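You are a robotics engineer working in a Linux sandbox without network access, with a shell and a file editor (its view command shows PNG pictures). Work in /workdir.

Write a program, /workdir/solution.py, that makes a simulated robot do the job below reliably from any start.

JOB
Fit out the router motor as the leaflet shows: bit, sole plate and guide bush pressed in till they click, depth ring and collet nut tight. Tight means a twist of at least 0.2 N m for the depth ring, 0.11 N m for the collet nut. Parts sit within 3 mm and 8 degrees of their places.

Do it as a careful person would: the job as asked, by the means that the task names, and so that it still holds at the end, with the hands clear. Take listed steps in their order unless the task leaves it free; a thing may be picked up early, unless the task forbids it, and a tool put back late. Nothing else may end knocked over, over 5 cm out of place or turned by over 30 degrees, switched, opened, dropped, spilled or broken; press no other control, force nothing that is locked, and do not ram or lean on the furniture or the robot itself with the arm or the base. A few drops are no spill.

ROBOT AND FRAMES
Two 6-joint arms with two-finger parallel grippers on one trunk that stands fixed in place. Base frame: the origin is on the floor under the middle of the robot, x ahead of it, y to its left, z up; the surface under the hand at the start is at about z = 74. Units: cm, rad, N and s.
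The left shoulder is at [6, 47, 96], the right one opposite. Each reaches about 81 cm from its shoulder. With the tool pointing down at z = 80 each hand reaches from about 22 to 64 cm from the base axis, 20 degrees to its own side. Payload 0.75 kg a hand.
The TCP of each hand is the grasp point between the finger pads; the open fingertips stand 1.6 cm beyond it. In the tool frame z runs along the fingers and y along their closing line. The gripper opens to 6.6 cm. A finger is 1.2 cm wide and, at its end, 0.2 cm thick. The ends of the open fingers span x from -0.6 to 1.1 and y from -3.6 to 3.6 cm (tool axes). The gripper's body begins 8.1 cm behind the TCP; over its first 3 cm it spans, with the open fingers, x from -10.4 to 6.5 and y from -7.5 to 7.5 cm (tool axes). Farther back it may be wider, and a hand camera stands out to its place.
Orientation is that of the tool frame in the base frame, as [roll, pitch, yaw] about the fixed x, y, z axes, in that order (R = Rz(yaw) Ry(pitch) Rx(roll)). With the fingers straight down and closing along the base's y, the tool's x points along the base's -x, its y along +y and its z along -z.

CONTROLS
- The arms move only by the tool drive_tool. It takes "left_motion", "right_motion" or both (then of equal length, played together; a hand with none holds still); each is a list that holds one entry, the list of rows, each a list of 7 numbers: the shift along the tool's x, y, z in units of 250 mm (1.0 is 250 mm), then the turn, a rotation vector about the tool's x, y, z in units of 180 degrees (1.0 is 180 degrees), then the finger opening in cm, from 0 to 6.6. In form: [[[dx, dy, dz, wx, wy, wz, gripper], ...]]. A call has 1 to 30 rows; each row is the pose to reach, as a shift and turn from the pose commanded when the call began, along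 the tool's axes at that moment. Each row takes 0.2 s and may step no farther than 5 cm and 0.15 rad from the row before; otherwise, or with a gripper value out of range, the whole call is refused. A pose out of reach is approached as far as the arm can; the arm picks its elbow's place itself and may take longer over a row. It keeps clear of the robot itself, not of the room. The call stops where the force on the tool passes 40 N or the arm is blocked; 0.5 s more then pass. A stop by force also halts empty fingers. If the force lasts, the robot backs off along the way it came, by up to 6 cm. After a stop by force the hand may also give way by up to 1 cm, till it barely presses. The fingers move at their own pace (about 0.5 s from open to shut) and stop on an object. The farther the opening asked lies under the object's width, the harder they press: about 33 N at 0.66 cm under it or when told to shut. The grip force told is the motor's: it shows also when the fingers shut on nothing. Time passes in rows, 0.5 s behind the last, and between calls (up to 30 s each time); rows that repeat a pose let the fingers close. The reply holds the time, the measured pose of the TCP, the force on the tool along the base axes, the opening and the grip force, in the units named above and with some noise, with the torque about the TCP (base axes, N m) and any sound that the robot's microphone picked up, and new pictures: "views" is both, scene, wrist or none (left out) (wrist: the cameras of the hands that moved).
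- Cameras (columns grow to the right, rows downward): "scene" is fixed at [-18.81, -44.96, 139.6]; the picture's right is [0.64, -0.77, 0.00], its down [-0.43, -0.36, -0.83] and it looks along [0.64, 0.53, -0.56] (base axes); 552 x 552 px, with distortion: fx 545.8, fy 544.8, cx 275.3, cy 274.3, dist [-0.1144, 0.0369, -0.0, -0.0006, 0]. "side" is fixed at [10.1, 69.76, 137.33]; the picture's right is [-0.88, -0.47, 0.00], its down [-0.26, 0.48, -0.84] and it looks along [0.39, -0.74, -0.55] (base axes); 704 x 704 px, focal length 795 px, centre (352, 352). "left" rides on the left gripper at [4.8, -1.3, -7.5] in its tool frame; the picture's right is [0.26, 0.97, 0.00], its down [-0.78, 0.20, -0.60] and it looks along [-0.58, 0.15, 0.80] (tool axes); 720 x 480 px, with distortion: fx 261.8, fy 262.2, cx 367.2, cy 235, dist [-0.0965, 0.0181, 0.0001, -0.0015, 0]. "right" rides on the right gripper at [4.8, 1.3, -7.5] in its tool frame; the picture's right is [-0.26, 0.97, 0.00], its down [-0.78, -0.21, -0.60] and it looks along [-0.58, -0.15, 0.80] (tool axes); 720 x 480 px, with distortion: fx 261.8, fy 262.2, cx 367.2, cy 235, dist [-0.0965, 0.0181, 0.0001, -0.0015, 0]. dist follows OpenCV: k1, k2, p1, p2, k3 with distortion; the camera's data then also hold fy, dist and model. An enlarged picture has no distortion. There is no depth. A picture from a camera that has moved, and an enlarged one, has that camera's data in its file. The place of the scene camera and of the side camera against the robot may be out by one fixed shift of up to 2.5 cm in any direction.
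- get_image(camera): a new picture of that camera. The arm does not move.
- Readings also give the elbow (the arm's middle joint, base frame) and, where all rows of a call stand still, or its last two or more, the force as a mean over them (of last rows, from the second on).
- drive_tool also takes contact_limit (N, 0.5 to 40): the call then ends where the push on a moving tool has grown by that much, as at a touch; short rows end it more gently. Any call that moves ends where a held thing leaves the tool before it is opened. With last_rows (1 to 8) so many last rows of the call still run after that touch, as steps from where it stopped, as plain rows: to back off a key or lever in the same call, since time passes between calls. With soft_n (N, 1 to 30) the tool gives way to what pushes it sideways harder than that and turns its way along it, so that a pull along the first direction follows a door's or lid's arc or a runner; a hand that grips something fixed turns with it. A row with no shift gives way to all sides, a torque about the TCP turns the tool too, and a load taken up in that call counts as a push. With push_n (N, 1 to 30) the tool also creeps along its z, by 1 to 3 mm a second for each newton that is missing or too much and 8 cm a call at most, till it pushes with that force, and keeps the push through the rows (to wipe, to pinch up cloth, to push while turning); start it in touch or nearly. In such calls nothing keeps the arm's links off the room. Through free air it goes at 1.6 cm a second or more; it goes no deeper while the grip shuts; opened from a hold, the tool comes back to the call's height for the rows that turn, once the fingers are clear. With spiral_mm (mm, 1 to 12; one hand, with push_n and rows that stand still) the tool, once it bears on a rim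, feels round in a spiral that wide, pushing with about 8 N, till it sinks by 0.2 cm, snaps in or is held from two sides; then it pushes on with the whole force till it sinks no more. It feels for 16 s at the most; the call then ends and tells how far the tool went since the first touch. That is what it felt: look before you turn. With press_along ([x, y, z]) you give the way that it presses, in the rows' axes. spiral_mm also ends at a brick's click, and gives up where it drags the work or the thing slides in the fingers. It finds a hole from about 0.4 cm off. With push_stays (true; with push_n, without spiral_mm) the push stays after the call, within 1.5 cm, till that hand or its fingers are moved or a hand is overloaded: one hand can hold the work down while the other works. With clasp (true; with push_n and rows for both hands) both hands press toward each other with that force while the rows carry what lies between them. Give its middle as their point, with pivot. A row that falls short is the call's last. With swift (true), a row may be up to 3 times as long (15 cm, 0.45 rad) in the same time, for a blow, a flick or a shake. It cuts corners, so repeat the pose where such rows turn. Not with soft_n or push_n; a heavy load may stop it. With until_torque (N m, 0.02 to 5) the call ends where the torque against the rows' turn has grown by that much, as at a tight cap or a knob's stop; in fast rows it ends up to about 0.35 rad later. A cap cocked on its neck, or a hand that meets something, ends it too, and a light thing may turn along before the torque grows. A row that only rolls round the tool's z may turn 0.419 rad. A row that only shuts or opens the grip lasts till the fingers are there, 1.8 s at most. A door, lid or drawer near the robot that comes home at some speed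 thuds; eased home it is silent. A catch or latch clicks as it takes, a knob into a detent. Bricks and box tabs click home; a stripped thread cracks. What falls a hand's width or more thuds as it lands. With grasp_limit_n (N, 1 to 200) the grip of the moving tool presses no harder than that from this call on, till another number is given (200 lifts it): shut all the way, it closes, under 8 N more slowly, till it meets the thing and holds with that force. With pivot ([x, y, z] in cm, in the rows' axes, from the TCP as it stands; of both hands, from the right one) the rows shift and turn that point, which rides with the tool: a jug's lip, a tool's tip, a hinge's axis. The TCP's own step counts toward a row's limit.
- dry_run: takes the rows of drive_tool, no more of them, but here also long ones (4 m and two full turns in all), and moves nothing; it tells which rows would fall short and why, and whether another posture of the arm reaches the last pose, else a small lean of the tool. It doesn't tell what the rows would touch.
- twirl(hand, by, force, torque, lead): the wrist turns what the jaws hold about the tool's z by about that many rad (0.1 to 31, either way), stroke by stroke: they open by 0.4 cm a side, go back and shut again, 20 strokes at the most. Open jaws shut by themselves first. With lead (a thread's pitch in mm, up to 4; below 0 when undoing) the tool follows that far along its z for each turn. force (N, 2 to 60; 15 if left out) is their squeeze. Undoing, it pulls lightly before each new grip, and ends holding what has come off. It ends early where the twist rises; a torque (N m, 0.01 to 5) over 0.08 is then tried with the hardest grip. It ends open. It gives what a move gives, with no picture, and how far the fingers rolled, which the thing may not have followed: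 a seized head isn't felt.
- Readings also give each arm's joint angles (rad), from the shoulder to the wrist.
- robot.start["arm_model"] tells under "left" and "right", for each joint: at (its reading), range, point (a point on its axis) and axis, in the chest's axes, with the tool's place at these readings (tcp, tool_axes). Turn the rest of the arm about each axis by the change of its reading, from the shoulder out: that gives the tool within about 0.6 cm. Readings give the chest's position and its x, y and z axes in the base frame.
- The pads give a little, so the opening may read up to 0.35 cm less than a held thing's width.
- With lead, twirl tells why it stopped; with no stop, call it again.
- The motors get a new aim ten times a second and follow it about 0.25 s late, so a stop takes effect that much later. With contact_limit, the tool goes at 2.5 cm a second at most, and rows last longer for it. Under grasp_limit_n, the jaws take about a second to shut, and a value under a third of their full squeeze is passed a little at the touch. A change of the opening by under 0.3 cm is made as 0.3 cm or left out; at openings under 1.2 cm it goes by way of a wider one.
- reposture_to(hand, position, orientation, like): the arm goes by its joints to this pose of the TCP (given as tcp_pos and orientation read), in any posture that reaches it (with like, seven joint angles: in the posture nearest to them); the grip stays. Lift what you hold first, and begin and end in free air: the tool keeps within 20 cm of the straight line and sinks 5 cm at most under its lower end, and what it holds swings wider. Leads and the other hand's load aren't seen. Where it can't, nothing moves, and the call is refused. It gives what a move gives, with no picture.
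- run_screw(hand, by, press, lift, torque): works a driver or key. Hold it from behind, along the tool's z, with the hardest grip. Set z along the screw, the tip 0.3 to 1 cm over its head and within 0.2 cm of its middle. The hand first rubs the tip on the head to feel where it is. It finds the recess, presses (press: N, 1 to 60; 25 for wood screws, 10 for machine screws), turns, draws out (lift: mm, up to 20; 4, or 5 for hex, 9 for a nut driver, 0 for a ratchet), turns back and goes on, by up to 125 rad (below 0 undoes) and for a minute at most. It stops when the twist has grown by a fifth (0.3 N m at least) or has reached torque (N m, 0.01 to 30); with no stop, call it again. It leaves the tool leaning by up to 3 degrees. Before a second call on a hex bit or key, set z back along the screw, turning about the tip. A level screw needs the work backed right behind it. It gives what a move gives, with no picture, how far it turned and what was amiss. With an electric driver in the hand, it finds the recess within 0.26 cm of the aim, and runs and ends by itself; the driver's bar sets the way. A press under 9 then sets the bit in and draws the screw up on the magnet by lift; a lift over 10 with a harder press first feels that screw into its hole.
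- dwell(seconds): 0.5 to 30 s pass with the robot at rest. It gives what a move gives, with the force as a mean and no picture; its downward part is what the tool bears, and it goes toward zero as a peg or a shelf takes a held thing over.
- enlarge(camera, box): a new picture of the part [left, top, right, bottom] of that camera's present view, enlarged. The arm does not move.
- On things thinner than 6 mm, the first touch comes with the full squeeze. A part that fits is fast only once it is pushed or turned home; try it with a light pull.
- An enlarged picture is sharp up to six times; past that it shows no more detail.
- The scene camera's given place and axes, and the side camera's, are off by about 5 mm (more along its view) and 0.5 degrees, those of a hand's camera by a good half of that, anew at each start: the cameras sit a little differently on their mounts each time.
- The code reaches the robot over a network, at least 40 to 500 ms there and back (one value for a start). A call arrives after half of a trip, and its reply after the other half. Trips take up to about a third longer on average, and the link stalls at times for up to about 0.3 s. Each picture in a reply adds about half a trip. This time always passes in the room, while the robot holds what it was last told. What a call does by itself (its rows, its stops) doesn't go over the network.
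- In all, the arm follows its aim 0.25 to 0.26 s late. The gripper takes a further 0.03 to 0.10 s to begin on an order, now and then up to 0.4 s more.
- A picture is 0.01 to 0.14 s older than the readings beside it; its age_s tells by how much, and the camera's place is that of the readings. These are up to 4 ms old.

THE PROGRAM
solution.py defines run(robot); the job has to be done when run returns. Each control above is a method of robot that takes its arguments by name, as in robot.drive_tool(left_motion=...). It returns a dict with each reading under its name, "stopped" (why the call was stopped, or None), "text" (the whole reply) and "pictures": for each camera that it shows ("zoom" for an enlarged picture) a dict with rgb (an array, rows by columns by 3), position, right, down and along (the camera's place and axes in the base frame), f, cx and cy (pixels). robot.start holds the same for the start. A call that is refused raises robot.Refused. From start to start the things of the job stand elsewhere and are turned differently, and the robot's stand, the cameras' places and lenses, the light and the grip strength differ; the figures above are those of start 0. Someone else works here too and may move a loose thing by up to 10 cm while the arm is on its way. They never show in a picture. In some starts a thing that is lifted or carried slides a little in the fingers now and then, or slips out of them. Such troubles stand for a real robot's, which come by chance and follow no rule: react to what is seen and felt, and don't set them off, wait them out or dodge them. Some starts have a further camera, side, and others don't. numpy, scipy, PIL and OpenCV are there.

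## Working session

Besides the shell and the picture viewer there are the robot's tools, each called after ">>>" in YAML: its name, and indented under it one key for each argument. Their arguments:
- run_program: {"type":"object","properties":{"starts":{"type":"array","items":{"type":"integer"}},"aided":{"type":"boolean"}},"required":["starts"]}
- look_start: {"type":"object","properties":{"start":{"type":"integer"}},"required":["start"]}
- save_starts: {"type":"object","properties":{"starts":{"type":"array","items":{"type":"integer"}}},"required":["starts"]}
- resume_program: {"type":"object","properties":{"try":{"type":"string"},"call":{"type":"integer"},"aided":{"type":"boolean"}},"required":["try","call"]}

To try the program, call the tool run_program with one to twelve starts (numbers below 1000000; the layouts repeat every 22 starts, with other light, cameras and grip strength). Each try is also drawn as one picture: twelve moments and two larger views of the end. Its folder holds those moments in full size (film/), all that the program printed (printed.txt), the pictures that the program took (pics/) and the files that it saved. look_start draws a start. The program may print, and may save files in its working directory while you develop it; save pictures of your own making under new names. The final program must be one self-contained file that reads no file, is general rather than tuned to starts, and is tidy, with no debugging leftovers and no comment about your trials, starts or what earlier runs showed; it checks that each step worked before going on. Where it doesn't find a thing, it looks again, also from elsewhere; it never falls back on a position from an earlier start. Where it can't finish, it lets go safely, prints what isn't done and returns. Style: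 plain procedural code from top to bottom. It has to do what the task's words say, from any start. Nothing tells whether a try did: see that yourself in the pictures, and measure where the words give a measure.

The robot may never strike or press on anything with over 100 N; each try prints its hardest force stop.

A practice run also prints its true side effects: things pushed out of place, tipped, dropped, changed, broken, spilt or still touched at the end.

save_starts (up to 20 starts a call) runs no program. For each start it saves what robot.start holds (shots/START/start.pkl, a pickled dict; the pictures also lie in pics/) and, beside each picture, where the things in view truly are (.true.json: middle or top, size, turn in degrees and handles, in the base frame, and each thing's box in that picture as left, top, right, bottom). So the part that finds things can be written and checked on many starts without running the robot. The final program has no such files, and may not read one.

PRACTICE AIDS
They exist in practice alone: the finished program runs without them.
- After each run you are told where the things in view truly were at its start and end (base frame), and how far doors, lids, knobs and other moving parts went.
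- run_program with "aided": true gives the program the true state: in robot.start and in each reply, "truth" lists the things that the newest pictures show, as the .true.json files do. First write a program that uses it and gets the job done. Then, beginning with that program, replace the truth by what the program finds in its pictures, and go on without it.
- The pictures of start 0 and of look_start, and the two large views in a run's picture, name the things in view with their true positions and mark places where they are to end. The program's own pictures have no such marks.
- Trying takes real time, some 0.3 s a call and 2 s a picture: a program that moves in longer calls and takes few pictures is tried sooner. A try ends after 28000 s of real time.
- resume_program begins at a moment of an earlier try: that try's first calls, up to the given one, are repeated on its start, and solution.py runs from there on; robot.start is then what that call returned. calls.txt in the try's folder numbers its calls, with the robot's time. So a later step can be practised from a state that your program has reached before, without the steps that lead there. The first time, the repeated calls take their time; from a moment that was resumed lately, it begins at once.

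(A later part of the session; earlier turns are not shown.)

```bash
cd /workdir/dev; cat parts/a_geometry.py parts/b_shapes.py
```

```text
"""Fits out the trim router as its leaflet shows.

The arms are first calibrated on the motor's jig. Each part is then found with the hand cameras,
picked up with a leaning hand, lined up over its place while both cameras watch, and pressed or
screwed home. Lengths are in cm, angles in rad, poses are 4 x 4 matrices in the base frame.
"""
from itertools import product
from types import SimpleNamespace as Record

import cv2
import numpy as np
from numpy.linalg import inv, norm
from scipy.optimize import least_squares
from scipy.spatial import ConvexHull
from scipy.spatial.transform import Rotation

DEG = np.pi / 180
X, Y, Z = range(3)
HANDS = ("left", "right")
OTHER = {"left": "right", "right": "left"}
SIDE = {"left": 1, "right": -1}
OPEN = 6.6

arms = {}      # hand -> its joints, calibration, grip and load
things = {}    # name -> pose of each thing that stands free, as last seen
fitted = {}    # name -> pose of each part on the motor, the motor included
clicks = []    # the times at which a snap was heard


# ---------------------------------------------------------------- geometry

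def frame(position=(0, 0, 0), axes=np.eye(3)):
    position = np.asarray(position, float)
    pose = np.zeros(np.broadcast_shapes(position.shape[:-1], np.shape(axes)[:-2]) + (4, 4))
    pose[..., :3, :3], pose[..., :3, 3], pose[..., 3, 3] = axes, position, 1
    return pose


def shift(x=0, y=0, z=0):
    return frame(np.stack(np.broadcast_arrays(x, y, z), -1))


def turn(axis, angle):
    i, j = (axis + 1) % 3, (axis + 2) % 3
    pose = np.zeros(np.shape(angle) + (4, 4))
    pose[..., axis, axis] = pose[..., 3, 3] = 1
    pose[..., i, i] = pose[..., j, j] = np.cos(angle)
    pose[..., j, i], pose[..., i, j] = np.sin(angle), -np.sin(angle)
    return pose


def motion(vector):
    """The pose for a shift and a rotation vector."""
    return frame(vector[..., :3], Rotation.from_rotvec(vector[..., 3:]).as_matrix())


def vector_of(pose):
    return np.concatenate([pose[..., :3, 3], Rotation.from_matrix(pose[..., :3, :3]).as_rotvec()], -1)


def apply(pose, points):
    return np.asarray(points) @ pose[..., :3, :3].swapaxes(-1, -2) + (pose[:3, 3] if pose.ndim == 2 else pose[..., None, :3, 3])


def spot(pose):
    return pose[..., :3, 3]


def yaw_of(pose):
    return np.arctan2(pose[1, 0], pose[0, 0])


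def lean_of(pose):
    return np.arccos(np.clip(pose[2, 2], -1, 1))


def wrap(angle):
    return (angle + np.pi) % (2 * np.pi) - np.pi


def about(point, change):
    """The change of pose, given along the base's axes, as it acts about a point."""
    return frame(point) @ change @ frame(-np.asarray(point))


def between(a, b, count):
    """Poses on the straight way from a to b, b included."""
    return a @ motion(np.linspace(0, 1, count + 1)[1:, None] * vector_of(inv(a) @ b))


def grid(*axes):
    """All combinations of the given values, as one array for each axis."""
    return np.array(list(product(*axes)), float).T


# ---------------------------------------------------------------- shapes
# A shape has edges, which are sought in pictures, and solids, which hide things and are steered round.
# Its origin is the middle of its foot, and z is up as it stands on the motor.

def line(a, b):
    return ("line", np.array(a, float), np.array(b, float))


def rim(radius, z, x=0, y=0):
    return ("rim", np.array([x, y, z], float), radius)


def flank(radius, z0, z1, x=0, y=0):
    return ("flank", np.array([x, y, z0], float), radius, z1 - z0)


def cuboid(x, y, z0, z1):
    corners = [(-x, -y), (x, -y), (x, y), (-x, y)]
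    edges = [line((*a, z), (*b, z)) for z in (z0, z1) for a, b in zip(corners, corners[1:] + corners[:1])]
    return edges + [line((*a, z0), (*a, z1)) for a in corners]


def hull(corners, bore=0):
    corners = np.array(corners, float)
    planes = np.unique(ConvexHull(corners).equations.round(6), axis=0)
    return Record(corners=corners, planes=planes, bore=bore, radius=0, centre=np.zeros(2))


def box(x0, x1, y0, y1, z0, z1, bore=0):
    return hull(list(product((x0, x1), (y0, y1), (z0, z1))), bore)


def drum(radius, z0, z1, bore=0, x=0, y=0):
    corners = [(x + radius * np.cos(a), y + radius * np.sin(a), z) for a in np.arange(16) * np.pi / 8 for z in (z0, z1)]
    planes = np.array([[0, 0, -1, z0], [0, 0, 1, -z1]], float)
    return Record(corners=np.array(corners), planes=planes, bore=bore, radius=radius, centre=np.array([x, y]))


def shape(edges, solids, rough=0.015):
    """Rough is how far the true edges may stray from the given ones."""
    corners = np.vstack([solid.corners for solid in solids])
    middle = (corners.min(0) + corners.max(0)) / 2
    return Record(edges=edges, solids=solids, rough=rough, corners=corners, middle=middle, size=norm(corners - middle, axis=1).max())


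def motor_shape():
    edges = cuboid(6, 8, 0, 1.8) + cuboid(4.6, 5.6, 1.8, 3.6)
    edges += [rim(0.375, 1.8, x, y) for x in (-4.8, 4.8) for y in (-6.9, 6.9)]
    edges += [rim(3.5, 3.6), flank(3.5, 3.6, 4.8), flank(3.19, 4.9, 8.0), flank(2.445, 10.2, 13.85), rim(2.445, 13.85),
              rim(2.255, 14.04), flank(0.868, 14.04, 16.55), rim(0.868, 14.04), rim(0.728, 16.65)]
    edges += [line((-2.42, y, 10.2), (-2.42, y, 13.85)) for y in (-0.35, 0.35)]
    return shape(edges, [box(-6, 6, -8, 8, 0, 1.8), box(-4.6, 4.6, -5.6, 5.6, 0, 3.6), drum(3.5, 3.6, 4.9),
                         drum(3.19, 4.8, 8.3), drum(2.445, 8.2, 13.85), drum(2.255, 8.2, 14.04), drum(0.868, 14, 16.65)])


def base_shape():
    half, inner, rib, wing = 2.895, 2.51, 2.02, 4.49
    sleeve, floor, under, top = 3.6, 4.13, 8.63, 9.07
    edges = [rim(2.9, 0), flank(2.9, 0, sleeve), rim(inner, floor)]
    edges += [line((x, -y, z), (x, y, z)) for x in (-half, half) for y, z in ((half, sleeve), (inner, floor))]
    solids = [drum(2.9, 0, sleeve, inner), box(-half, half, -half, half, sleeve, floor, inner)]
    for s in (1, -1):
        edges += [line((x, s * y, top), (x, s * wing, top)) for x, y in ((-half, rib), (half, inner))]
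        edges += [line((-half, s * y, z), (half, s * y, z)) for y, z in ((wing, under), (wing, top), (half, sleeve))]
        edges += [line((-1.92, s * inner, z), (half, s * inner, z)) for z in (floor, top)]
        edges += [line((half, s * inner, floor), (half, s * inner, top))]
        for x in (-half, half):
            edges += [line((x, s * half, under), (x, s * wing, under)), line((x, s * wing, under), (x, s * wing, top)),
                      line((x, s * half, sleeve), (x, s * half, under))]
        edges += [line((x, s * rib, floor), (x, s * rib, top)) for x in (-half, -2.7, -2.25, -1.92)]
        edges += [line((x, s * rib, top), (x, s * inner, top)) for x in (-2.7, -2.25, -1.92)]
        edges += [rim(0.295, top, 0, s * 3.7), flank(0.295, top, 9.5, 0, s * 3.7), rim(0.18, 9.6, 0, s * 3.7)]
        solids += [box(-half, half, s * inner, s * half, sleeve, top), box(-half, half, s * inner, s * wing, under, top),
                   box(-half, -2.7, s * rib, s * half, floor, top), box(-2.25, -1.92, s * rib, s * half, floor, top),
                   drum(0.295, top, 9.5, 0, 0, s * 3.7)]
    return shape(edges, solids)


def finger_shape(opening):
    edges, solids = [], []
    for s in (1, -1):
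        def at(x, y, z):
            return x, s * (opening / 2 + y), z
        edges += [line(at(-0.5, 0, 1.6), at(0.7, 0, 1.6)), line(at(0.7, 0, 1.6), at(0.7, 0.2, 1.6)),
                  line(at(-0.5, 0, 1.6), at(-1.1, 0.17, -0.4)), line(at(0.7, 0.2, 1.6), at(1.3, 0.9, -0.4))]
        sections = ((1.6, -0.5, 0.7, 0, 0.2), (-3, -1.9, 2.2, 0.39, 1.9), (-5, -2.5, 3.3, 0.55, 2.6), (-7.5, -2, 2.3, 0.6, 2.7))
        solids.append(hull([at(x, y, z) for z, x0, x1, y0, y1 in sections for x in (x0, x1) for y in (y0, y1)]))
    return shape(edges, solids)


SHAPES = {
    "motor": motor_shape(),
    "base": base_shape(),
    "ring": shape([rim(r, z) for r in (2.9, 2.55) for z in (0, 1.4)] + [flank(2.98, 0, 1.4)], [drum(2.9, 0, 1.4, 2.55)], 0.04),
    "collet": shape([rim(0.6, 0), rim(0.6, 2.57), flank(0.6, 0, 2.57), rim(0.41, 0), rim(0.41, 2.57)], [drum(0.6, 0, 2.57)]),
    "nut": shape([rim(1.3, 0), rim(0.97, 0), flank(1.3, 0, 2), rim(1.32, 2), rim(1.125, 2.2), rim(0.56, 2.2)],
                 [drum(1.31, 0, 2), drum(1.125, 0, 2.2)], 0.025),
    "bit": shape([rim(0.4, 0), flank(0.4, 0, 3.6), rim(0.5, 3.6), flank(0.5, 3.6, 6.4), rim(0.5, 6.4)], [drum(0.4, 0, 3.7), drum(0.5, 3.6, 6.4)]),
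    "shield": shape(cuboid(0.15, 2.3, 0, 4.8), [box(-0.15, 0.15, -2.3, 2.3, 0, 4.8)]),
    "sole": shape(cuboid(2.89, 4.49, 0, 0.77) + [rim(1.5, 0.77), rim(1.19, 0.38), rim(1.19, 0), rim(0.375, 0.77, 0, 3.7), rim(0.375, 0.77, 0, -3.7)],
                  [box(-2.89, 2.89, -4.49, 4.49, 0, 0.38, 1.19), box(-2.89, 2.89, -4.49, 4.49, 0.28, 0.77, 1.5)]),
    "bush": shape([rim(1.45, 0), rim(1.45, 0.39), flank(1.45, 0, 0.39), rim(0.85, 0.39), flank(0.85, 0.39, 1.31), rim(0.85, 1.31), rim(0.63, 1.31)],
                  [drum(1.45, 0, 0.39, 0.63), drum(0.85, 0, 1.31, 0.63)]),
    "block": shape(cuboid(3.5, 7.5, 0, 1.8) + [rim(0.64, 1.8, 0, 5)], [box(-3.5, 3.5, -7.5, 7.5, 0, 1.8)]),
    "rest": shape([], [box(-3.5, 3.5, -3.5, 3.5, 0, 1.35)]),
    "leaflet": shape([], [hull([(x, y, z) for y in (-21, 21) for x, z in ((-9.65, 0), (9.65, 0), (9.65, 26.5), (8, 26.5))])]),
    "wall": shape([], [box(0, 10, -90, 90, 0, 80)]),
    "trunk": shape([], [box(-30, 19, -70, 70, 0, 84.7)]),
}
SLITS = [line(*apply(turn(Z, k * np.pi / 3), [(0.6, y, 1.15), (0.6, y, 2.57)])) for k in range(6) for y in (-0.03, 0.03)]
SLIT_COLLET = shape(SHAPES["collet"].edges + SLITS, SHAPES["collet"].solids)    # tells its two ends apart


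def distances(shape, points):
    """How far the points, given in the shape's frame, are from it at the least (below zero inside it)."""
    nearest = np.full(len(points), np.inf)
    for solid in shape.solids:
        away = (points @ solid.planes[:, :3].T + solid.planes[:, 3]).max(1)
        if solid.radius:
            away = np.maximum(away, norm(points[:, :2] - solid.centre, axis=1) - solid.radius)
        if solid.bore:
            away = np.maximum(away, solid.bore - norm(points[:, :2], axis=1))
        nearest = np.minimum(nearest, away)
    return nearest


def through_circle(start, way, radius):
    a, b = (way[:, :2] ** 2).sum(1) + 1e-12, (start * way[:, :2]).sum(1)
    root = np.sqrt(np.maximum(b * b - a * ((start ** 2).sum(1) - radius ** 2), 0))
    return (-b - root) / a, (-b + root) / a


def hidden(shape, points, eye, slack):
    """Which points the shape, shrunk by the slack, hides from the eye; all in the shape's frame."""
    way, covered = eye - points, np.zeros(len(points), bool)
    for solid in shape.solids:
        rate = way @ solid.planes[:, :3].T + 1e-12
        meets = -(points @ solid.planes[:, :3].T + solid.planes[:, 3] + slack) / rate
        enter, leave = np.where(rate < 0, meets, 0).max(1, initial=0), np.where(rate > 0, meets, 1).min(1, initial=1)
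        if solid.radius:
            a, b = through_circle(points[:, :2] - solid.centre, way, solid.radius - slack)
            enter, leave = np.maximum(enter, a), np.minimum(leave, b)
        hit = leave > enter + 1e-7
        if solid.bore:
            a, b = through_circle(points[:, :2], way, solid.bore + slack)
            hit &= (enter < a) | (leave > b)
        covered |= hit
    return covered
```

```bash
cd /workdir/dev; cat parts/c_arms.py parts/d_vision.py
```

```text
# ---------------------------------------------------------------- arms
# Joint angles q are the true ones: the readings plus the offsets found by calibration.

LINKS = ((Z, (0, 0, 0)), (Y, (5.955, 0, 30)), (Y, (0, 0, 20)), (Z, (0, 0, 10)), (Y, (0, 0, 10)), (Z, (0, 0, 9.98)))
LOWEST, HIGHEST = np.array([[-2.6, -1.5, 0.42, -2.85, 0.14, -2.85], [2.6, 1.16, 2.85, 2.85, 2.12, 2.85]])
READ_SIGNS = {"left": np.array([-1, 1, 1, -1, 1, -1]), "right": np.ones(6)}
STIFFNESS = np.array([150, 200, 200, 27, 100, 8]) * 100.0   # N cm / rad
SAG = np.array([0, 0.019, 0.006, 0, 0.001, 0])                 # how far a joint at rest settles from its command
DRAG = np.array([0.003, 0.017, 0.008, 0.005, 0.006, 0.005])    # how far it trails besides while it moves
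NOTICED = np.array([0.002, 0.002, 0.002, 0.01, 0.004, 0.01])   # the least move that is worth a lead
SLOW = np.array([0, 1, 1, 0, 0, 0])                            # the joints that take long to settle by themselves


def shoulder(hand):
    return np.array([6, 47 * SIDE[hand], 96.0])


def link_poses(hand, q):
    poses = [frame(shoulder(hand))]
    for joint, (axis, link) in enumerate(LINKS):
        poses.append(poses[-1] @ turn(axis, q[..., joint]) @ frame(link))
    return poses


def tool_at(hand, q=None):
    return link_poses(hand, arms[hand].q if q is None else q)[-1]


def joints_for(hand, pose):
    """The joint angles, elbow up and wrist bent down, that put the tool at the pose or nearest to it."""
    wrist = spot(pose) - 19.98 * pose[..., :3, Z] - shoulder(hand)
    upper, crank = np.hypot(5.955, 30), np.arctan2(5.955, 30)
    bend = np.arccos(np.clip(((wrist ** 2).sum(-1) - upper ** 2 - 900) / (60 * upper), -1, 1))
    q1 = np.arctan2(wrist[..., 1], wrist[..., 0])
    q2 = np.arctan2(norm(wrist[..., :2], axis=-1), wrist[..., 2]) - np.arctan2(30 * np.sin(bend), upper + 30 * np.cos(bend)) - crank
    q3 = bend + crank
    rest = turn(Y, -q2 - q3) @ turn(Z, -q1) @ pose
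    return np.stack([q1, q2, q3, np.arctan2(rest[..., 1, 2], rest[..., 0, 2]), np.arccos(np.clip(rest[..., 2, 2], -1, 1)),
                     np.arctan2(rest[..., 2, 1], -rest[..., 2, 0])], -1)


def reachable(q):
    return ((q > LOWEST) & (q < HIGHEST)).all(-1)


def strain(q):
    """Grows as the arm comes near full stretch, a straight wrist or a joint's end."""
    near = np.maximum(LOWEST + (0.4, 0.4, 0.6, 1.0, 0.3, 0.8) - q, q - HIGHEST + (0.4, 0.3, 0.4, 1.0, 0.3, 0.8))
    return (np.maximum(near, 0) ** 2 * (5, 5, 8, 2, 15, 2)).sum(-1)


def leaning(yaw, tilt):
    """The tool's axes when it leans from straight down towards the yaw, its camera underneath."""
    return turn(Z, yaw) @ turn(Y, np.pi - tilt)


def bearing(hand, point):
    return np.arctan2(*(point - shoulder(hand))[1::-1])


def read_pose(reply, hand):
    return frame(reply[hand + "_tcp_pos"], Rotation.from_euler("xyz", reply[hand + "_orientation"]).as_matrix())


def note(reply):
    """Keeps the readings of a reply."""
    for hand, arm in arms.items():
        arm.q = joints_for(hand, read_pose(reply, hand)) + arm.offset
        arm.opening, arm.force = reply[hand + "_opening"], np.array(reply[hand + "_force"])
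        arm.torque = np.array(reply[hand + "_torque"])
    if "snap" in reply["text"] or "click" in reply["text"]:
        clicks.append(reply["time"])
    return reply


def take_command(robot, hand):
    """Commands the arm to stay where it is, so that its commanded pose is known."""
    arm = arms[hand]
    q = arm.q - arm.offset - arm.sag
    arm.command = tool_at(hand, q)
    angles = Rotation.from_matrix(arm.command[:3, :3]).as_euler("xyz")
    try:
        note(robot.reposture_to(hand=hand, position=spot(arm.command).tolist(), orientation=angles.tolist(),
                                like=np.insert(q * READ_SIGNS[hand], 2, 0).tolist()))
    except robot.Refused:
        arm.command = tool_at(hand, arm.q - arm.offset)


def send(robot, hand, commands):
    """Plays commanded poses. Returns whether every row ran."""
    arm, poses = arms[hand], [arms[hand].command]
    for command in commands:
        step = vector_of(inv(poses[-1]) @ command)
        poses += list(between(poses[-1], command, int(max(norm(step[:3]) / 4.5, norm(step[3:]) / 0.14)) + 1))
    for first in range(1, len(poses), 30):
        batch = np.array(poses[first:first + 30])
        rows = vector_of(inv(arm.command) @ batch) / (25, 25, 25, np.pi, np.pi, np.pi)
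        rows = np.c_[rows, np.full(len(rows), arm.grip)].tolist()
        reply = note(robot.drive_tool(**{hand + "_motion": [rows]}, views="none"))
        arm.command = batch[-1]
        if reply["stopped"] or "out of reach" in reply["text"]:
            take_command(robot, hand)
            return False
    return True


def yielding(hand, q, force):
    """How far the joints' commands must lead for the tool to push with this force."""
    poses = link_poses(hand, q)
    axes = np.array([pose[:3, axis] for pose, (axis, _) in zip(poses, LINKS)])
    levers = spot(poses[-1]) - spot(np.array(poses[:-1]))
    return np.cross(axes, levers) @ force / STIFFNESS


def follow(robot, hand, path, pace=1.0, free=True, rest=True):
    """Moves through joint angles, each command leading its joint by the lag that friction causes.

    With rest the lead is dropped at the end, else the joints creep on. In free air the lag is learnt
    anew from where they arrive.
    """
    arm = arms[hand]
    path = np.vstack([arm.q, path])
    steps = vector_of(inv(tool_at(hand, path[:-1])) @ tool_at(hand, path[1:]))
    lengths = np.max([norm(steps[:, :3], axis=1) / 3.5, norm(steps[:, 3:], axis=1) / 0.13, abs(np.diff(path, axis=0)).max(1) / 0.25], 0)
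    marks = np.r_[0, np.cumsum(lengths + 1e-9)]
    count = int(marks[-1] / pace) + 2
    speeds = np.minimum(np.minimum(np.arange(count), np.arange(count)[::-1]) + 1, 3)
    times = np.cumsum(speeds) / speeds.sum() * marks[-1]
    aims = np.stack([np.interp(times, marks, angles) for angles in path.T], 1)
    ways = np.clip(np.diff(np.vstack([path[0], aims]), axis=0) / np.diff(np.r_[0, times])[:, None] * marks[-1] / NOTICED, -1, 1)
    last = ways[-1] * SLOW
    aims, ways = np.vstack([aims, path[[-1] * 3]]), np.vstack([ways, ways[-1], last, 0 * last if rest else last])
    done = send(robot, hand, tool_at(hand, aims - arm.offset - arm.sag + ways * arm.drag))
    if done and free:
        miss = np.clip(arm.q - path[-1], -0.01, 0.01) * (abs(last) == 1)
        arm.sag, arm.drag = arm.sag + 0.25 * miss, arm.drag - 0.25 * miss * last
    return done


def go_straight(robot, hand, goal, **how):
    return follow(robot, hand, joints_for(hand, between(tool_at(hand), goal, 12)), **how)


def rest(robot, hand):
    arm = arms[hand]
    return send(robot, hand, [tool_at(hand, arm.q - arm.offset - arm.sag)])


def approach(robot, hand, goal, way=(0, 0, -1), step=0.13):
    """Closes in on the goal along a way in short steps, steering out all drift. Returns how far short it stays."""
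    arm, way = arms[hand], np.array(way, float)
    left = (spot(goal) - spot(tool_at(hand))) @ way
    moving = go_straight(robot, hand, frame(-way * max(left - 0.35, 0)) @ goal, pace=0.3, free=False, rest=False)
    start, lead, trail = arm.command, np.zeros(3), 0
    DEV.extra['trace'] = []  #DEV
    for _ in range(60):
        miss = spot(goal) - spot(tool_at(hand))
        trail, left = max(0, trail + miss @ way - left), miss @ way
        DEV.extra['trace'].append(miss)  #DEV
        if not moving or left < 0.06 or trail > (0.3 if -arm.force @ way > 9 else 0.9):
            break
        aside = np.clip(miss - left * way, -0.25, 0.25)
        ahead = min(step if norm(aside) < 0.1 else step / 2, max(0.6 * left, 0.08))
        lead, trail = lead + 0.4 * aside + ahead * way, 0.9 * trail + ahead
        moving = send(robot, hand, [frame(lead + 0.7 * aside) @ start])
    rest(robot, hand)
    return left


def bear_down(robot, hand, most):
    """Pushes straight down, harder and harder, till something snaps. Returns whether it did."""
    arm, start, heard = arms[hand], tool_at(hand), len(clicks)
    push = np.zeros(3)
    for force in np.r_[np.arange(4, most, 2.5), most, most]:
        push += 0.5 * ((0, 0, force) - arm.force)
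        sunk = start[2, 3] - tool_at(hand)[2, 3]
        q = joints_for(hand, shift(z=-sunk) @ start)
        if len(clicks) > heard or sunk > 0.9 or not send(robot, hand, [tool_at(hand, q - arm.offset - arm.sag - yielding(hand, q, push))] * 2):
            break
    say('pressed', force, arm.force, 'sunk %.2f' % sunk)  #DEV
    rest(robot, hand)
    return len(clicks) > heard


def set_grip(robot, hand, opening):
    arm = arms[hand]
    arm.grip = opening
    send(robot, hand, [arm.command] * 3)
    return arm.opening


# ---------------------------------------------------------------- keeping clear

def hand_spheres(hand):
    """The shut hand as spheres in the tool frame: x, y, z, radius, and the way along y that each goes on opening."""
    spheres = [(x, s * y, 1.6 - back, 0, s) for back in (0, 0.4, 0.8, 1.3, 2, 2.8, 3.7, 4.7, 5.7, 6.7, 8) for s in (1, -1)
               for x in (-0.5 - 0.3 * min(back, 6.7), 0.1, 0.7 + 0.33 * back * (back < 7)) for y in (0.086 * back, min(0.2 + 0.36 * back, 2.7))]
    spheres += [(x, y, -8.9, 1.4, 0) for x in (-0.9, 0.9) for y in np.linspace(-6.5, 6.5, 8)]
    spheres += [(5.3, -1.3 * SIDE[hand], -8.3, 1.4, 0), (2.8, 0, -9.5, 1.5, 0), (-8.6, 0, -11.2, 3.2, 0), (-4, 0, -11.5, 2.6, 0),
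                (-0.5, 0, -11.5, 3, 0), (0, 0, -15.5, 3.8, 0), (0, 0, -20, 4.5, 0)]
    return np.array(spheres)


def arm_spheres(hand, q, opening):
    """Centres for each row of joint angles, and radii, of spheres that cover the arm."""
    poses, spheres = link_poses(hand, q), hand_spheres(hand)
    centres = spheres[:, :3] + np.multiply.outer(opening, spheres[:, 4:] * (0, 0.5, 0))
    forearm = [spot(poses[2]) + k * (spot(poses[4]) - spot(poses[2])) for k in np.linspace(0, 0.85, 7)]
    return np.concatenate([apply(poses[-1], centres), np.stack(forearm, -2)], -2), np.r_[spheres[:, 3], [4.2] * 7]


def bench_height():
    return fitted["motor"][2, 3] if fitted else 74.0


def room_for(points, radii, skip=()):
    """For each row of spheres, the least distance to the things that aren't skipped."""
    gaps = np.full(points.shape[:-1], 9.0)
    for name, pose in {**things, **fitted}.items():
        near = norm(points - apply(pose, SHAPES[name].middle), axis=-1) < SHAPES[name].size + radii + 5
        if name not in skip and near.any():
            away = distances(SHAPES[name], apply(inv(pose), points[near])) - np.broadcast_to(radii, near.shape)[near]
            gaps[near] = np.minimum(gaps[near], away)
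    return gaps.min(-1)


def room_between(points, radii, hand, q):
    """For each row of spheres, the least distance to an arm at the joint angles q."""
    centres, sizes = arm_spheres(hand, q, OPEN)
    keep = (sizes > 0) | (np.arange(len(sizes)) % 7 == 0)
    few = (radii > 0) | (np.arange(len(radii)) % 7 == 0)
    return (norm(points[:, few, None] - centres[keep], axis=-1) - radii[few, None] - sizes[keep]).min((1, 2))


def room(hand, q, opening=None, skip=(), load=None, alone=False):
    """For each row of joint angles, the clearance of the arm and of its load (name, pose in the tool)."""
    points, radii = arm_spheres(hand, q, arms[hand].opening if opening is None else opening)
    gaps = room_for(points, radii, skip)
    lows = points[..., 2] - radii - bench_height()
    gaps = np.minimum(gaps, np.where(radii > 0, lows, 6 * lows).min(-1))
    if load:
        carried = apply(tool_at(hand, q) @ load[1], SHAPES[load[0]].corners)
        gaps = np.min([gaps, room_for(carried, 0.3, skip), carried[..., 2].min(-1) - bench_height()], 0)
    if not alone:
        gaps = np.minimum(gaps, room_between(points, radii, OTHER[hand], arms[OTHER[hand]].q) - 1.5)
    return gaps


def lifted(hand, q):
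    """Joint angles for the same tool pose, raised and drawn towards the shoulder by various amounts."""
    pose = tool_at(hand, q)
    up, back = grid((0, 5, 11, 18, 26), (0, 6, 14))
    angle = bearing(hand, spot(pose))
    options = joints_for(hand, shift(-back * np.cos(angle), -back * np.sin(angle), up) @ pose)
    return np.vstack([q, options[1:][reachable(options[1:])]])


def travel(robot, hand, goal):
    """Goes to joint angles by the shortest way that gives all things a wide berth."""
    arm = arms[hand]
    ends = room(hand, np.array([arm.q, goal]), load=arm.load)
    least, best = min(1.0, ends.min() - 0.15), None

    def leg(a, b):
        path = np.linspace(a, b, int(abs(b - a).max() / 0.04) + 3)
        gaps, places = room(hand, path, load=arm.load), spot(tool_at(hand, path))
        steps = norm(np.diff(places, axis=0), axis=1) + 4 * abs(b - a).max() / len(path)
        return (steps * (1 + np.maximum(5 - gaps[1:], 0) ** 2 / 3)).sum() if gaps.min() > least else np.inf

    outs = [(leg(arm.q, q), q) for q in lifted(hand, arm.q)]
    ins = [(leg(q, goal), q) for q in lifted(hand, goal)]
    for (first, a), (last, b) in sorted(product(outs, ins), key=lambda pair: pair[0][0] + pair[1][0]):
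        bound = first + last + norm(spot(tool_at(hand, a)) - spot(tool_at(hand, b))) + 4 * abs(b - a).max()
        if bound < (0.9 * best[0] if best else np.inf):
            cost = first + last + leg(a, b)
            if cost < (best[0] if best else np.inf):
                best = cost, [arm.q, a, b, goal]
    if not best:
        say('NO WAY', hand, ends)  #DEV
        return False
    path = np.vstack([np.linspace(a, b, 12)[1:] for a, b in zip(best[1], best[1][1:])])
    return follow(robot, hand, path)


def withdraw(robot, hand):
    """Draws the empty fingers straight back and up from what stands between them, by the roomiest way."""
    share, (up, back) = np.linspace(0, 1, 12)[1:, None], np.array([(0, 7), (2, 6.5), (4, 5), (6, 2.5), (0, 4), (2, 2)]).T
    q = joints_for(hand, shift(z=share * up) @ tool_at(hand) @ shift(z=-share * back))
    gaps = room(hand, q.reshape(-1, 6)).reshape(len(share), -1)
    worth = (np.minimum(gaps, 1.5) + 20 * np.minimum(gaps, 0.2) + 5 * reachable(q)).sum(0) - strain(q[-1])
    follow(robot, hand, q[:, worth.argmax()], pace=0.4, free=False)


def open_to(robot, hand, opening):
    """Sets the empty fingers, after drawing them back to where they have room for it."""
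    if arms[hand].grip != opening:
        q = joints_for(hand, tool_at(hand) @ shift(z=-np.arange(0, 13, 1.5)))
        gaps = np.min([room(hand, q, width) for width in np.linspace(arms[hand].opening, opening, 6)], 0)
        nearest = np.argmax(np.minimum(gaps, 0.8))
        if nearest == 0 or travel(robot, hand, q[nearest]):
            set_grip(robot, hand, opening)
    return arms[hand].grip == opening


def park(robot, hand):
    """Takes the hand up and aside, out of the other's way."""
    goal = joints_for(hand, shift(30, 34 * SIDE[hand], 106) @ leaning(-0.4 * SIDE[hand], 0.3))
    return abs(goal - arms[hand].q).max() < 0.1 or travel(robot, hand, goal)


def reach_for(robot, hand, goal, opening=None):
    """Travels to joint angles with the fingers at an opening. The other hand is parked first if it is near the way."""
    other, way = OTHER[hand], np.linspace(arms[hand].q, goal, 8)
    if room_between(*arm_spheres(hand, way, OPEN), other, arms[other].q).min() < 9:
        park(robot, other)
    return (opening is None or open_to(robot, hand, opening)) and travel(robot, hand, goal)


# ---------------------------------------------------------------- seeing
# A shape is fitted by moving its edges onto the changes of colour in the pictures.

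def camera_pose(picture):
    u, _, vt = np.linalg.svd(np.array([picture["right"], picture["down"], picture["along"]], float).T)
    return frame(picture["position"], u @ vt)


def place_view(view):
    """Sets the pose of a hand camera's view by the arm's calibration."""
    arm = arms[view.hand]
    view.tool = tool_at(view.hand, view.readings + arm.offset)
    view.pose = view.tool @ arm.mount @ motion(arm.mount_error)
    return view


def take_view(robot, hand, window):
    picture = robot.enlarge(camera=hand, box=[int(round(edge)) for edge in window])["pictures"]["zoom"]
    readings = joints_for(hand, camera_pose(picture) @ inv(arms[hand].mount))
    image = cv2.GaussianBlur(picture["rgb"].astype(np.float32), (0, 0), 0.8)
    return place_view(Record(hand=hand, readings=readings, opening=arms[hand].opening, image=image, slopes=None,
                             focal=picture["f"], centre=np.array([picture["cx"], picture["cy"]])))


def look_at(robot, hand, point, radius):
    """An enlarged view of what lies within the radius of a point."""
    arm = arms[hand]
    x, y, depth = apply(inv(tool_at(hand) @ arm.mount @ motion(arm.mount_error)), point)
    middle = cv2.projectPoints(np.array([[x, y, depth]]), np.zeros(3), np.zeros(3), *arm.lens)[0].ravel()
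    half = np.clip(arm.lens[0][0, 0] * radius / depth, 40, 240) * np.array([1.5, 1])
    middle = np.clip(middle, half, (720, 480) - half)
    return take_view(robot, hand, [*(middle - half), *(middle + half)])


def pixels(view, points):
    seen = apply(inv(view.pose), points)
    return view.focal * seen[..., :2] / np.maximum(seen[..., 2:], 1e-3) + view.centre


def on_level(view, pixel, height):
    """Where the ray through a pixel meets a level plane."""
    way = view.pose[:3, :3] @ np.r_[(pixel - view.centre) / view.focal, 1]
    return spot(view.pose) + way * (height - view.pose[2, 3]) / way[2]


def outline(shape, eye, spacing):
    """Points on a shape's edges, and the edges' directions there."""
    points, ways = [], []
    for kind, start, *sizes in shape.edges:
        if kind == "rim":
            count = max(8, int(2 * np.pi * sizes[0] / spacing))
            circle = turn(Z, (np.arange(count) + 0.5) * 2 * np.pi / count)
            points.append(start + sizes[0] * circle[:, :3, X])
            ways.append(circle[:, :3, Y])
            continue
        segments = [(start, sizes[0] - start)]
        if kind == "flank":
            x, y = eye[:2] - start[:2]
            angles = np.arctan2(y, x) + np.arccos(min(1, sizes[0] / np.hypot(x, y))) * np.array([-1, 1])
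            segments = [(start + sizes[0] * way, np.array([0, 0, sizes[1]])) for way in turn(Z, angles)[:, :3, X]]
        for foot, way in segments:
            steps = np.linspace(0, 1, max(1, int(norm(way) / spacing)) + 2)[1:-1]
            points.append(foot + steps[:, None] * way)
            ways.append(np.tile(way / norm(way), (len(steps), 1)))
    return np.vstack(points), np.vstack(ways)


def edges_in_view(view, shape, pose, screens, spacing=5):
    """The edge points that show: in the shape's frame, as pixels, and their normals in the picture."""
    eye = apply(inv(pose), spot(view.pose))
    scale = view.focal / norm(eye - shape.middle)
    points, ways = outline(shape, eye, spacing / scale)
    places = apply(pose, points)
    seen = pixels(view, places)
    along = (pixels(view, apply(pose, points + 0.01 * ways)) - seen) / 0.01
    length = norm(along, axis=1)
    keep = ((seen > 3) & (seen < np.array(view.image.shape[1::-1]) - 4)).all(1) & (length > 0.2 * scale)
    keep[keep] = ~hidden(shape, points[keep], eye, 0.03)
    for screen, at in screens:
        keep[keep] = ~hidden(screen, apply(inv(at), places[keep]), apply(inv(at), spot(view.pose)), -0.03)
    return points[keep], seen[keep], along[keep, ::-1] * (-1, 1) / length[keep, None]


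def changes_across(view, seen, normals, reach):
    """Offsets along each normal at which the colour changes fastest, and their weights."""
    offsets = np.arange(-reach - 2, reach + 3)
    colours = 0
    for aside in (-1.5, 0, 1.5):
        at = seen[:, None] + offsets[:, None] * normals[:, None] + aside * normals[:, None, ::-1] * (1, -1)
        colours = colours + cv2.remap(view.image, at.astype(np.float32), None, cv2.INTER_LINEAR, borderMode=cv2.BORDER_REPLICATE) / 3
    slope = norm(colours[:, 2:] - colours[:, :-2], axis=2) / 2
    a, b, c = slope[:, :-2], slope[:, 1:-1], slope[:, 2:]
    peak = (b >= a) & (b > c)
    return offsets[2:-2] + peak * 0.5 * (a - c) / np.minimum(a - 2 * b + c, -1e-6), peak * b * b / (b * b + 36)


def fit(views, shape, pose, doubt, reach=16, screens=()):
    """Fits a shape near a pose. Doubt is how far off it may be along and about the base's axes.

    Returns the pose, the share of edge points that were found, and the covariance about the shape's middle.
    """
    pivot, prior = frame(apply(pose, shape.middle)), np.diag(1 / np.square(doubt))
    finest = max(1, *(shape.rough * view.focal / norm(spot(view.pose) - spot(pivot)) for view in views))
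    change, blur = np.zeros(6), max(finest, reach / 2)

    def moved(by):
        return pivot @ motion(by) @ inv(pivot) @ pose

    while True:
        rows = []
        for view in views:
            points, seen, normals = edges_in_view(view, shape, moved(change), screens)
            if len(points) > 2:
                rates = ((pixels(view, apply(moved(change + 1e-4 * np.eye(6)), points)) - seen) * normals).sum(2).T / 1e-4
                rows.append((rates, *changes_across(view, seen, normals, int(2 * blur) + 2)))
        if not rows:
            return pose, 0.0, inv(prior)
        rates, offsets, weights = (np.vstack(column) for column in zip(*rows))
        step = np.zeros(6)
        for _ in range(5):
            pull = weights * np.exp(-0.5 * ((offsets - (rates @ step)[:, None]) / blur) ** 2)
            found = pull.sum(1) / (pull.sum(1) + 0.15)
            weighted = rates.T * found / (8 * blur ** 2)
            step = np.linalg.solve(weighted @ rates + prior, weighted @ ((pull * offsets).sum(1) / (pull.sum(1) + 1e-9)) - prior @ change)
        change += step
        if blur <= finest:
            return moved(change), float(found.mean()), inv(weighted @ rates + prior)
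        blur = max(finest, 0.7 * blur)


def slide(view, shape, pose, reach, screens=()):
    """Slides a shape across the view, by up to reach cm, to where its edges match best. Returns pose and score."""
    _, seen, normals = edges_in_view(view, shape, pose, screens, 7)
    if len(seen) < 3:
        return pose, 0.0
    if view.slopes is None:
        small = cv2.pyrDown(view.image)
        across, down = cv2.Sobel(small, -1, 1, 0) / 8, cv2.Sobel(small, -1, 0, 1) / 8
        slopes = np.array([norm(across * np.cos(a) + down * np.sin(a), axis=2) for a in np.arange(8) * np.pi / 8], np.float32)
        slopes = np.maximum(slopes - 1.2 * np.roll(slopes, 4, 0), 0)
        view.slopes = np.array([cv2.GaussianBlur(slope / (slope + 8), (0, 0), 1.2) for slope in slopes])
    step = 2 * apply(inv(view.pose) @ pose, shape.middle)[2] / view.focal
    span = int(np.clip(reach / step, 1, 90))
    padded = np.pad(view.slopes, ((0, 0), (span, span), (span, span)))
    ways = np.round(np.arctan2(normals[:, 1], normals[:, 0]) * 8 / np.pi).astype(int) % 8
    scores = sum(padded[way, row:row + 2 * span + 1, column:column + 2 * span + 1]
                 for way, (column, row) in zip(ways, np.round(seen / 2).astype(int)))
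    row, column = np.unravel_index(scores.argmax(), scores.shape)
    return frame(view.pose[:3, :2] @ (column - span, row - span) * step) @ pose, float(scores.max() / len(seen))


def fingers_in(view):
    return finger_shape(view.opening), view.tool
```

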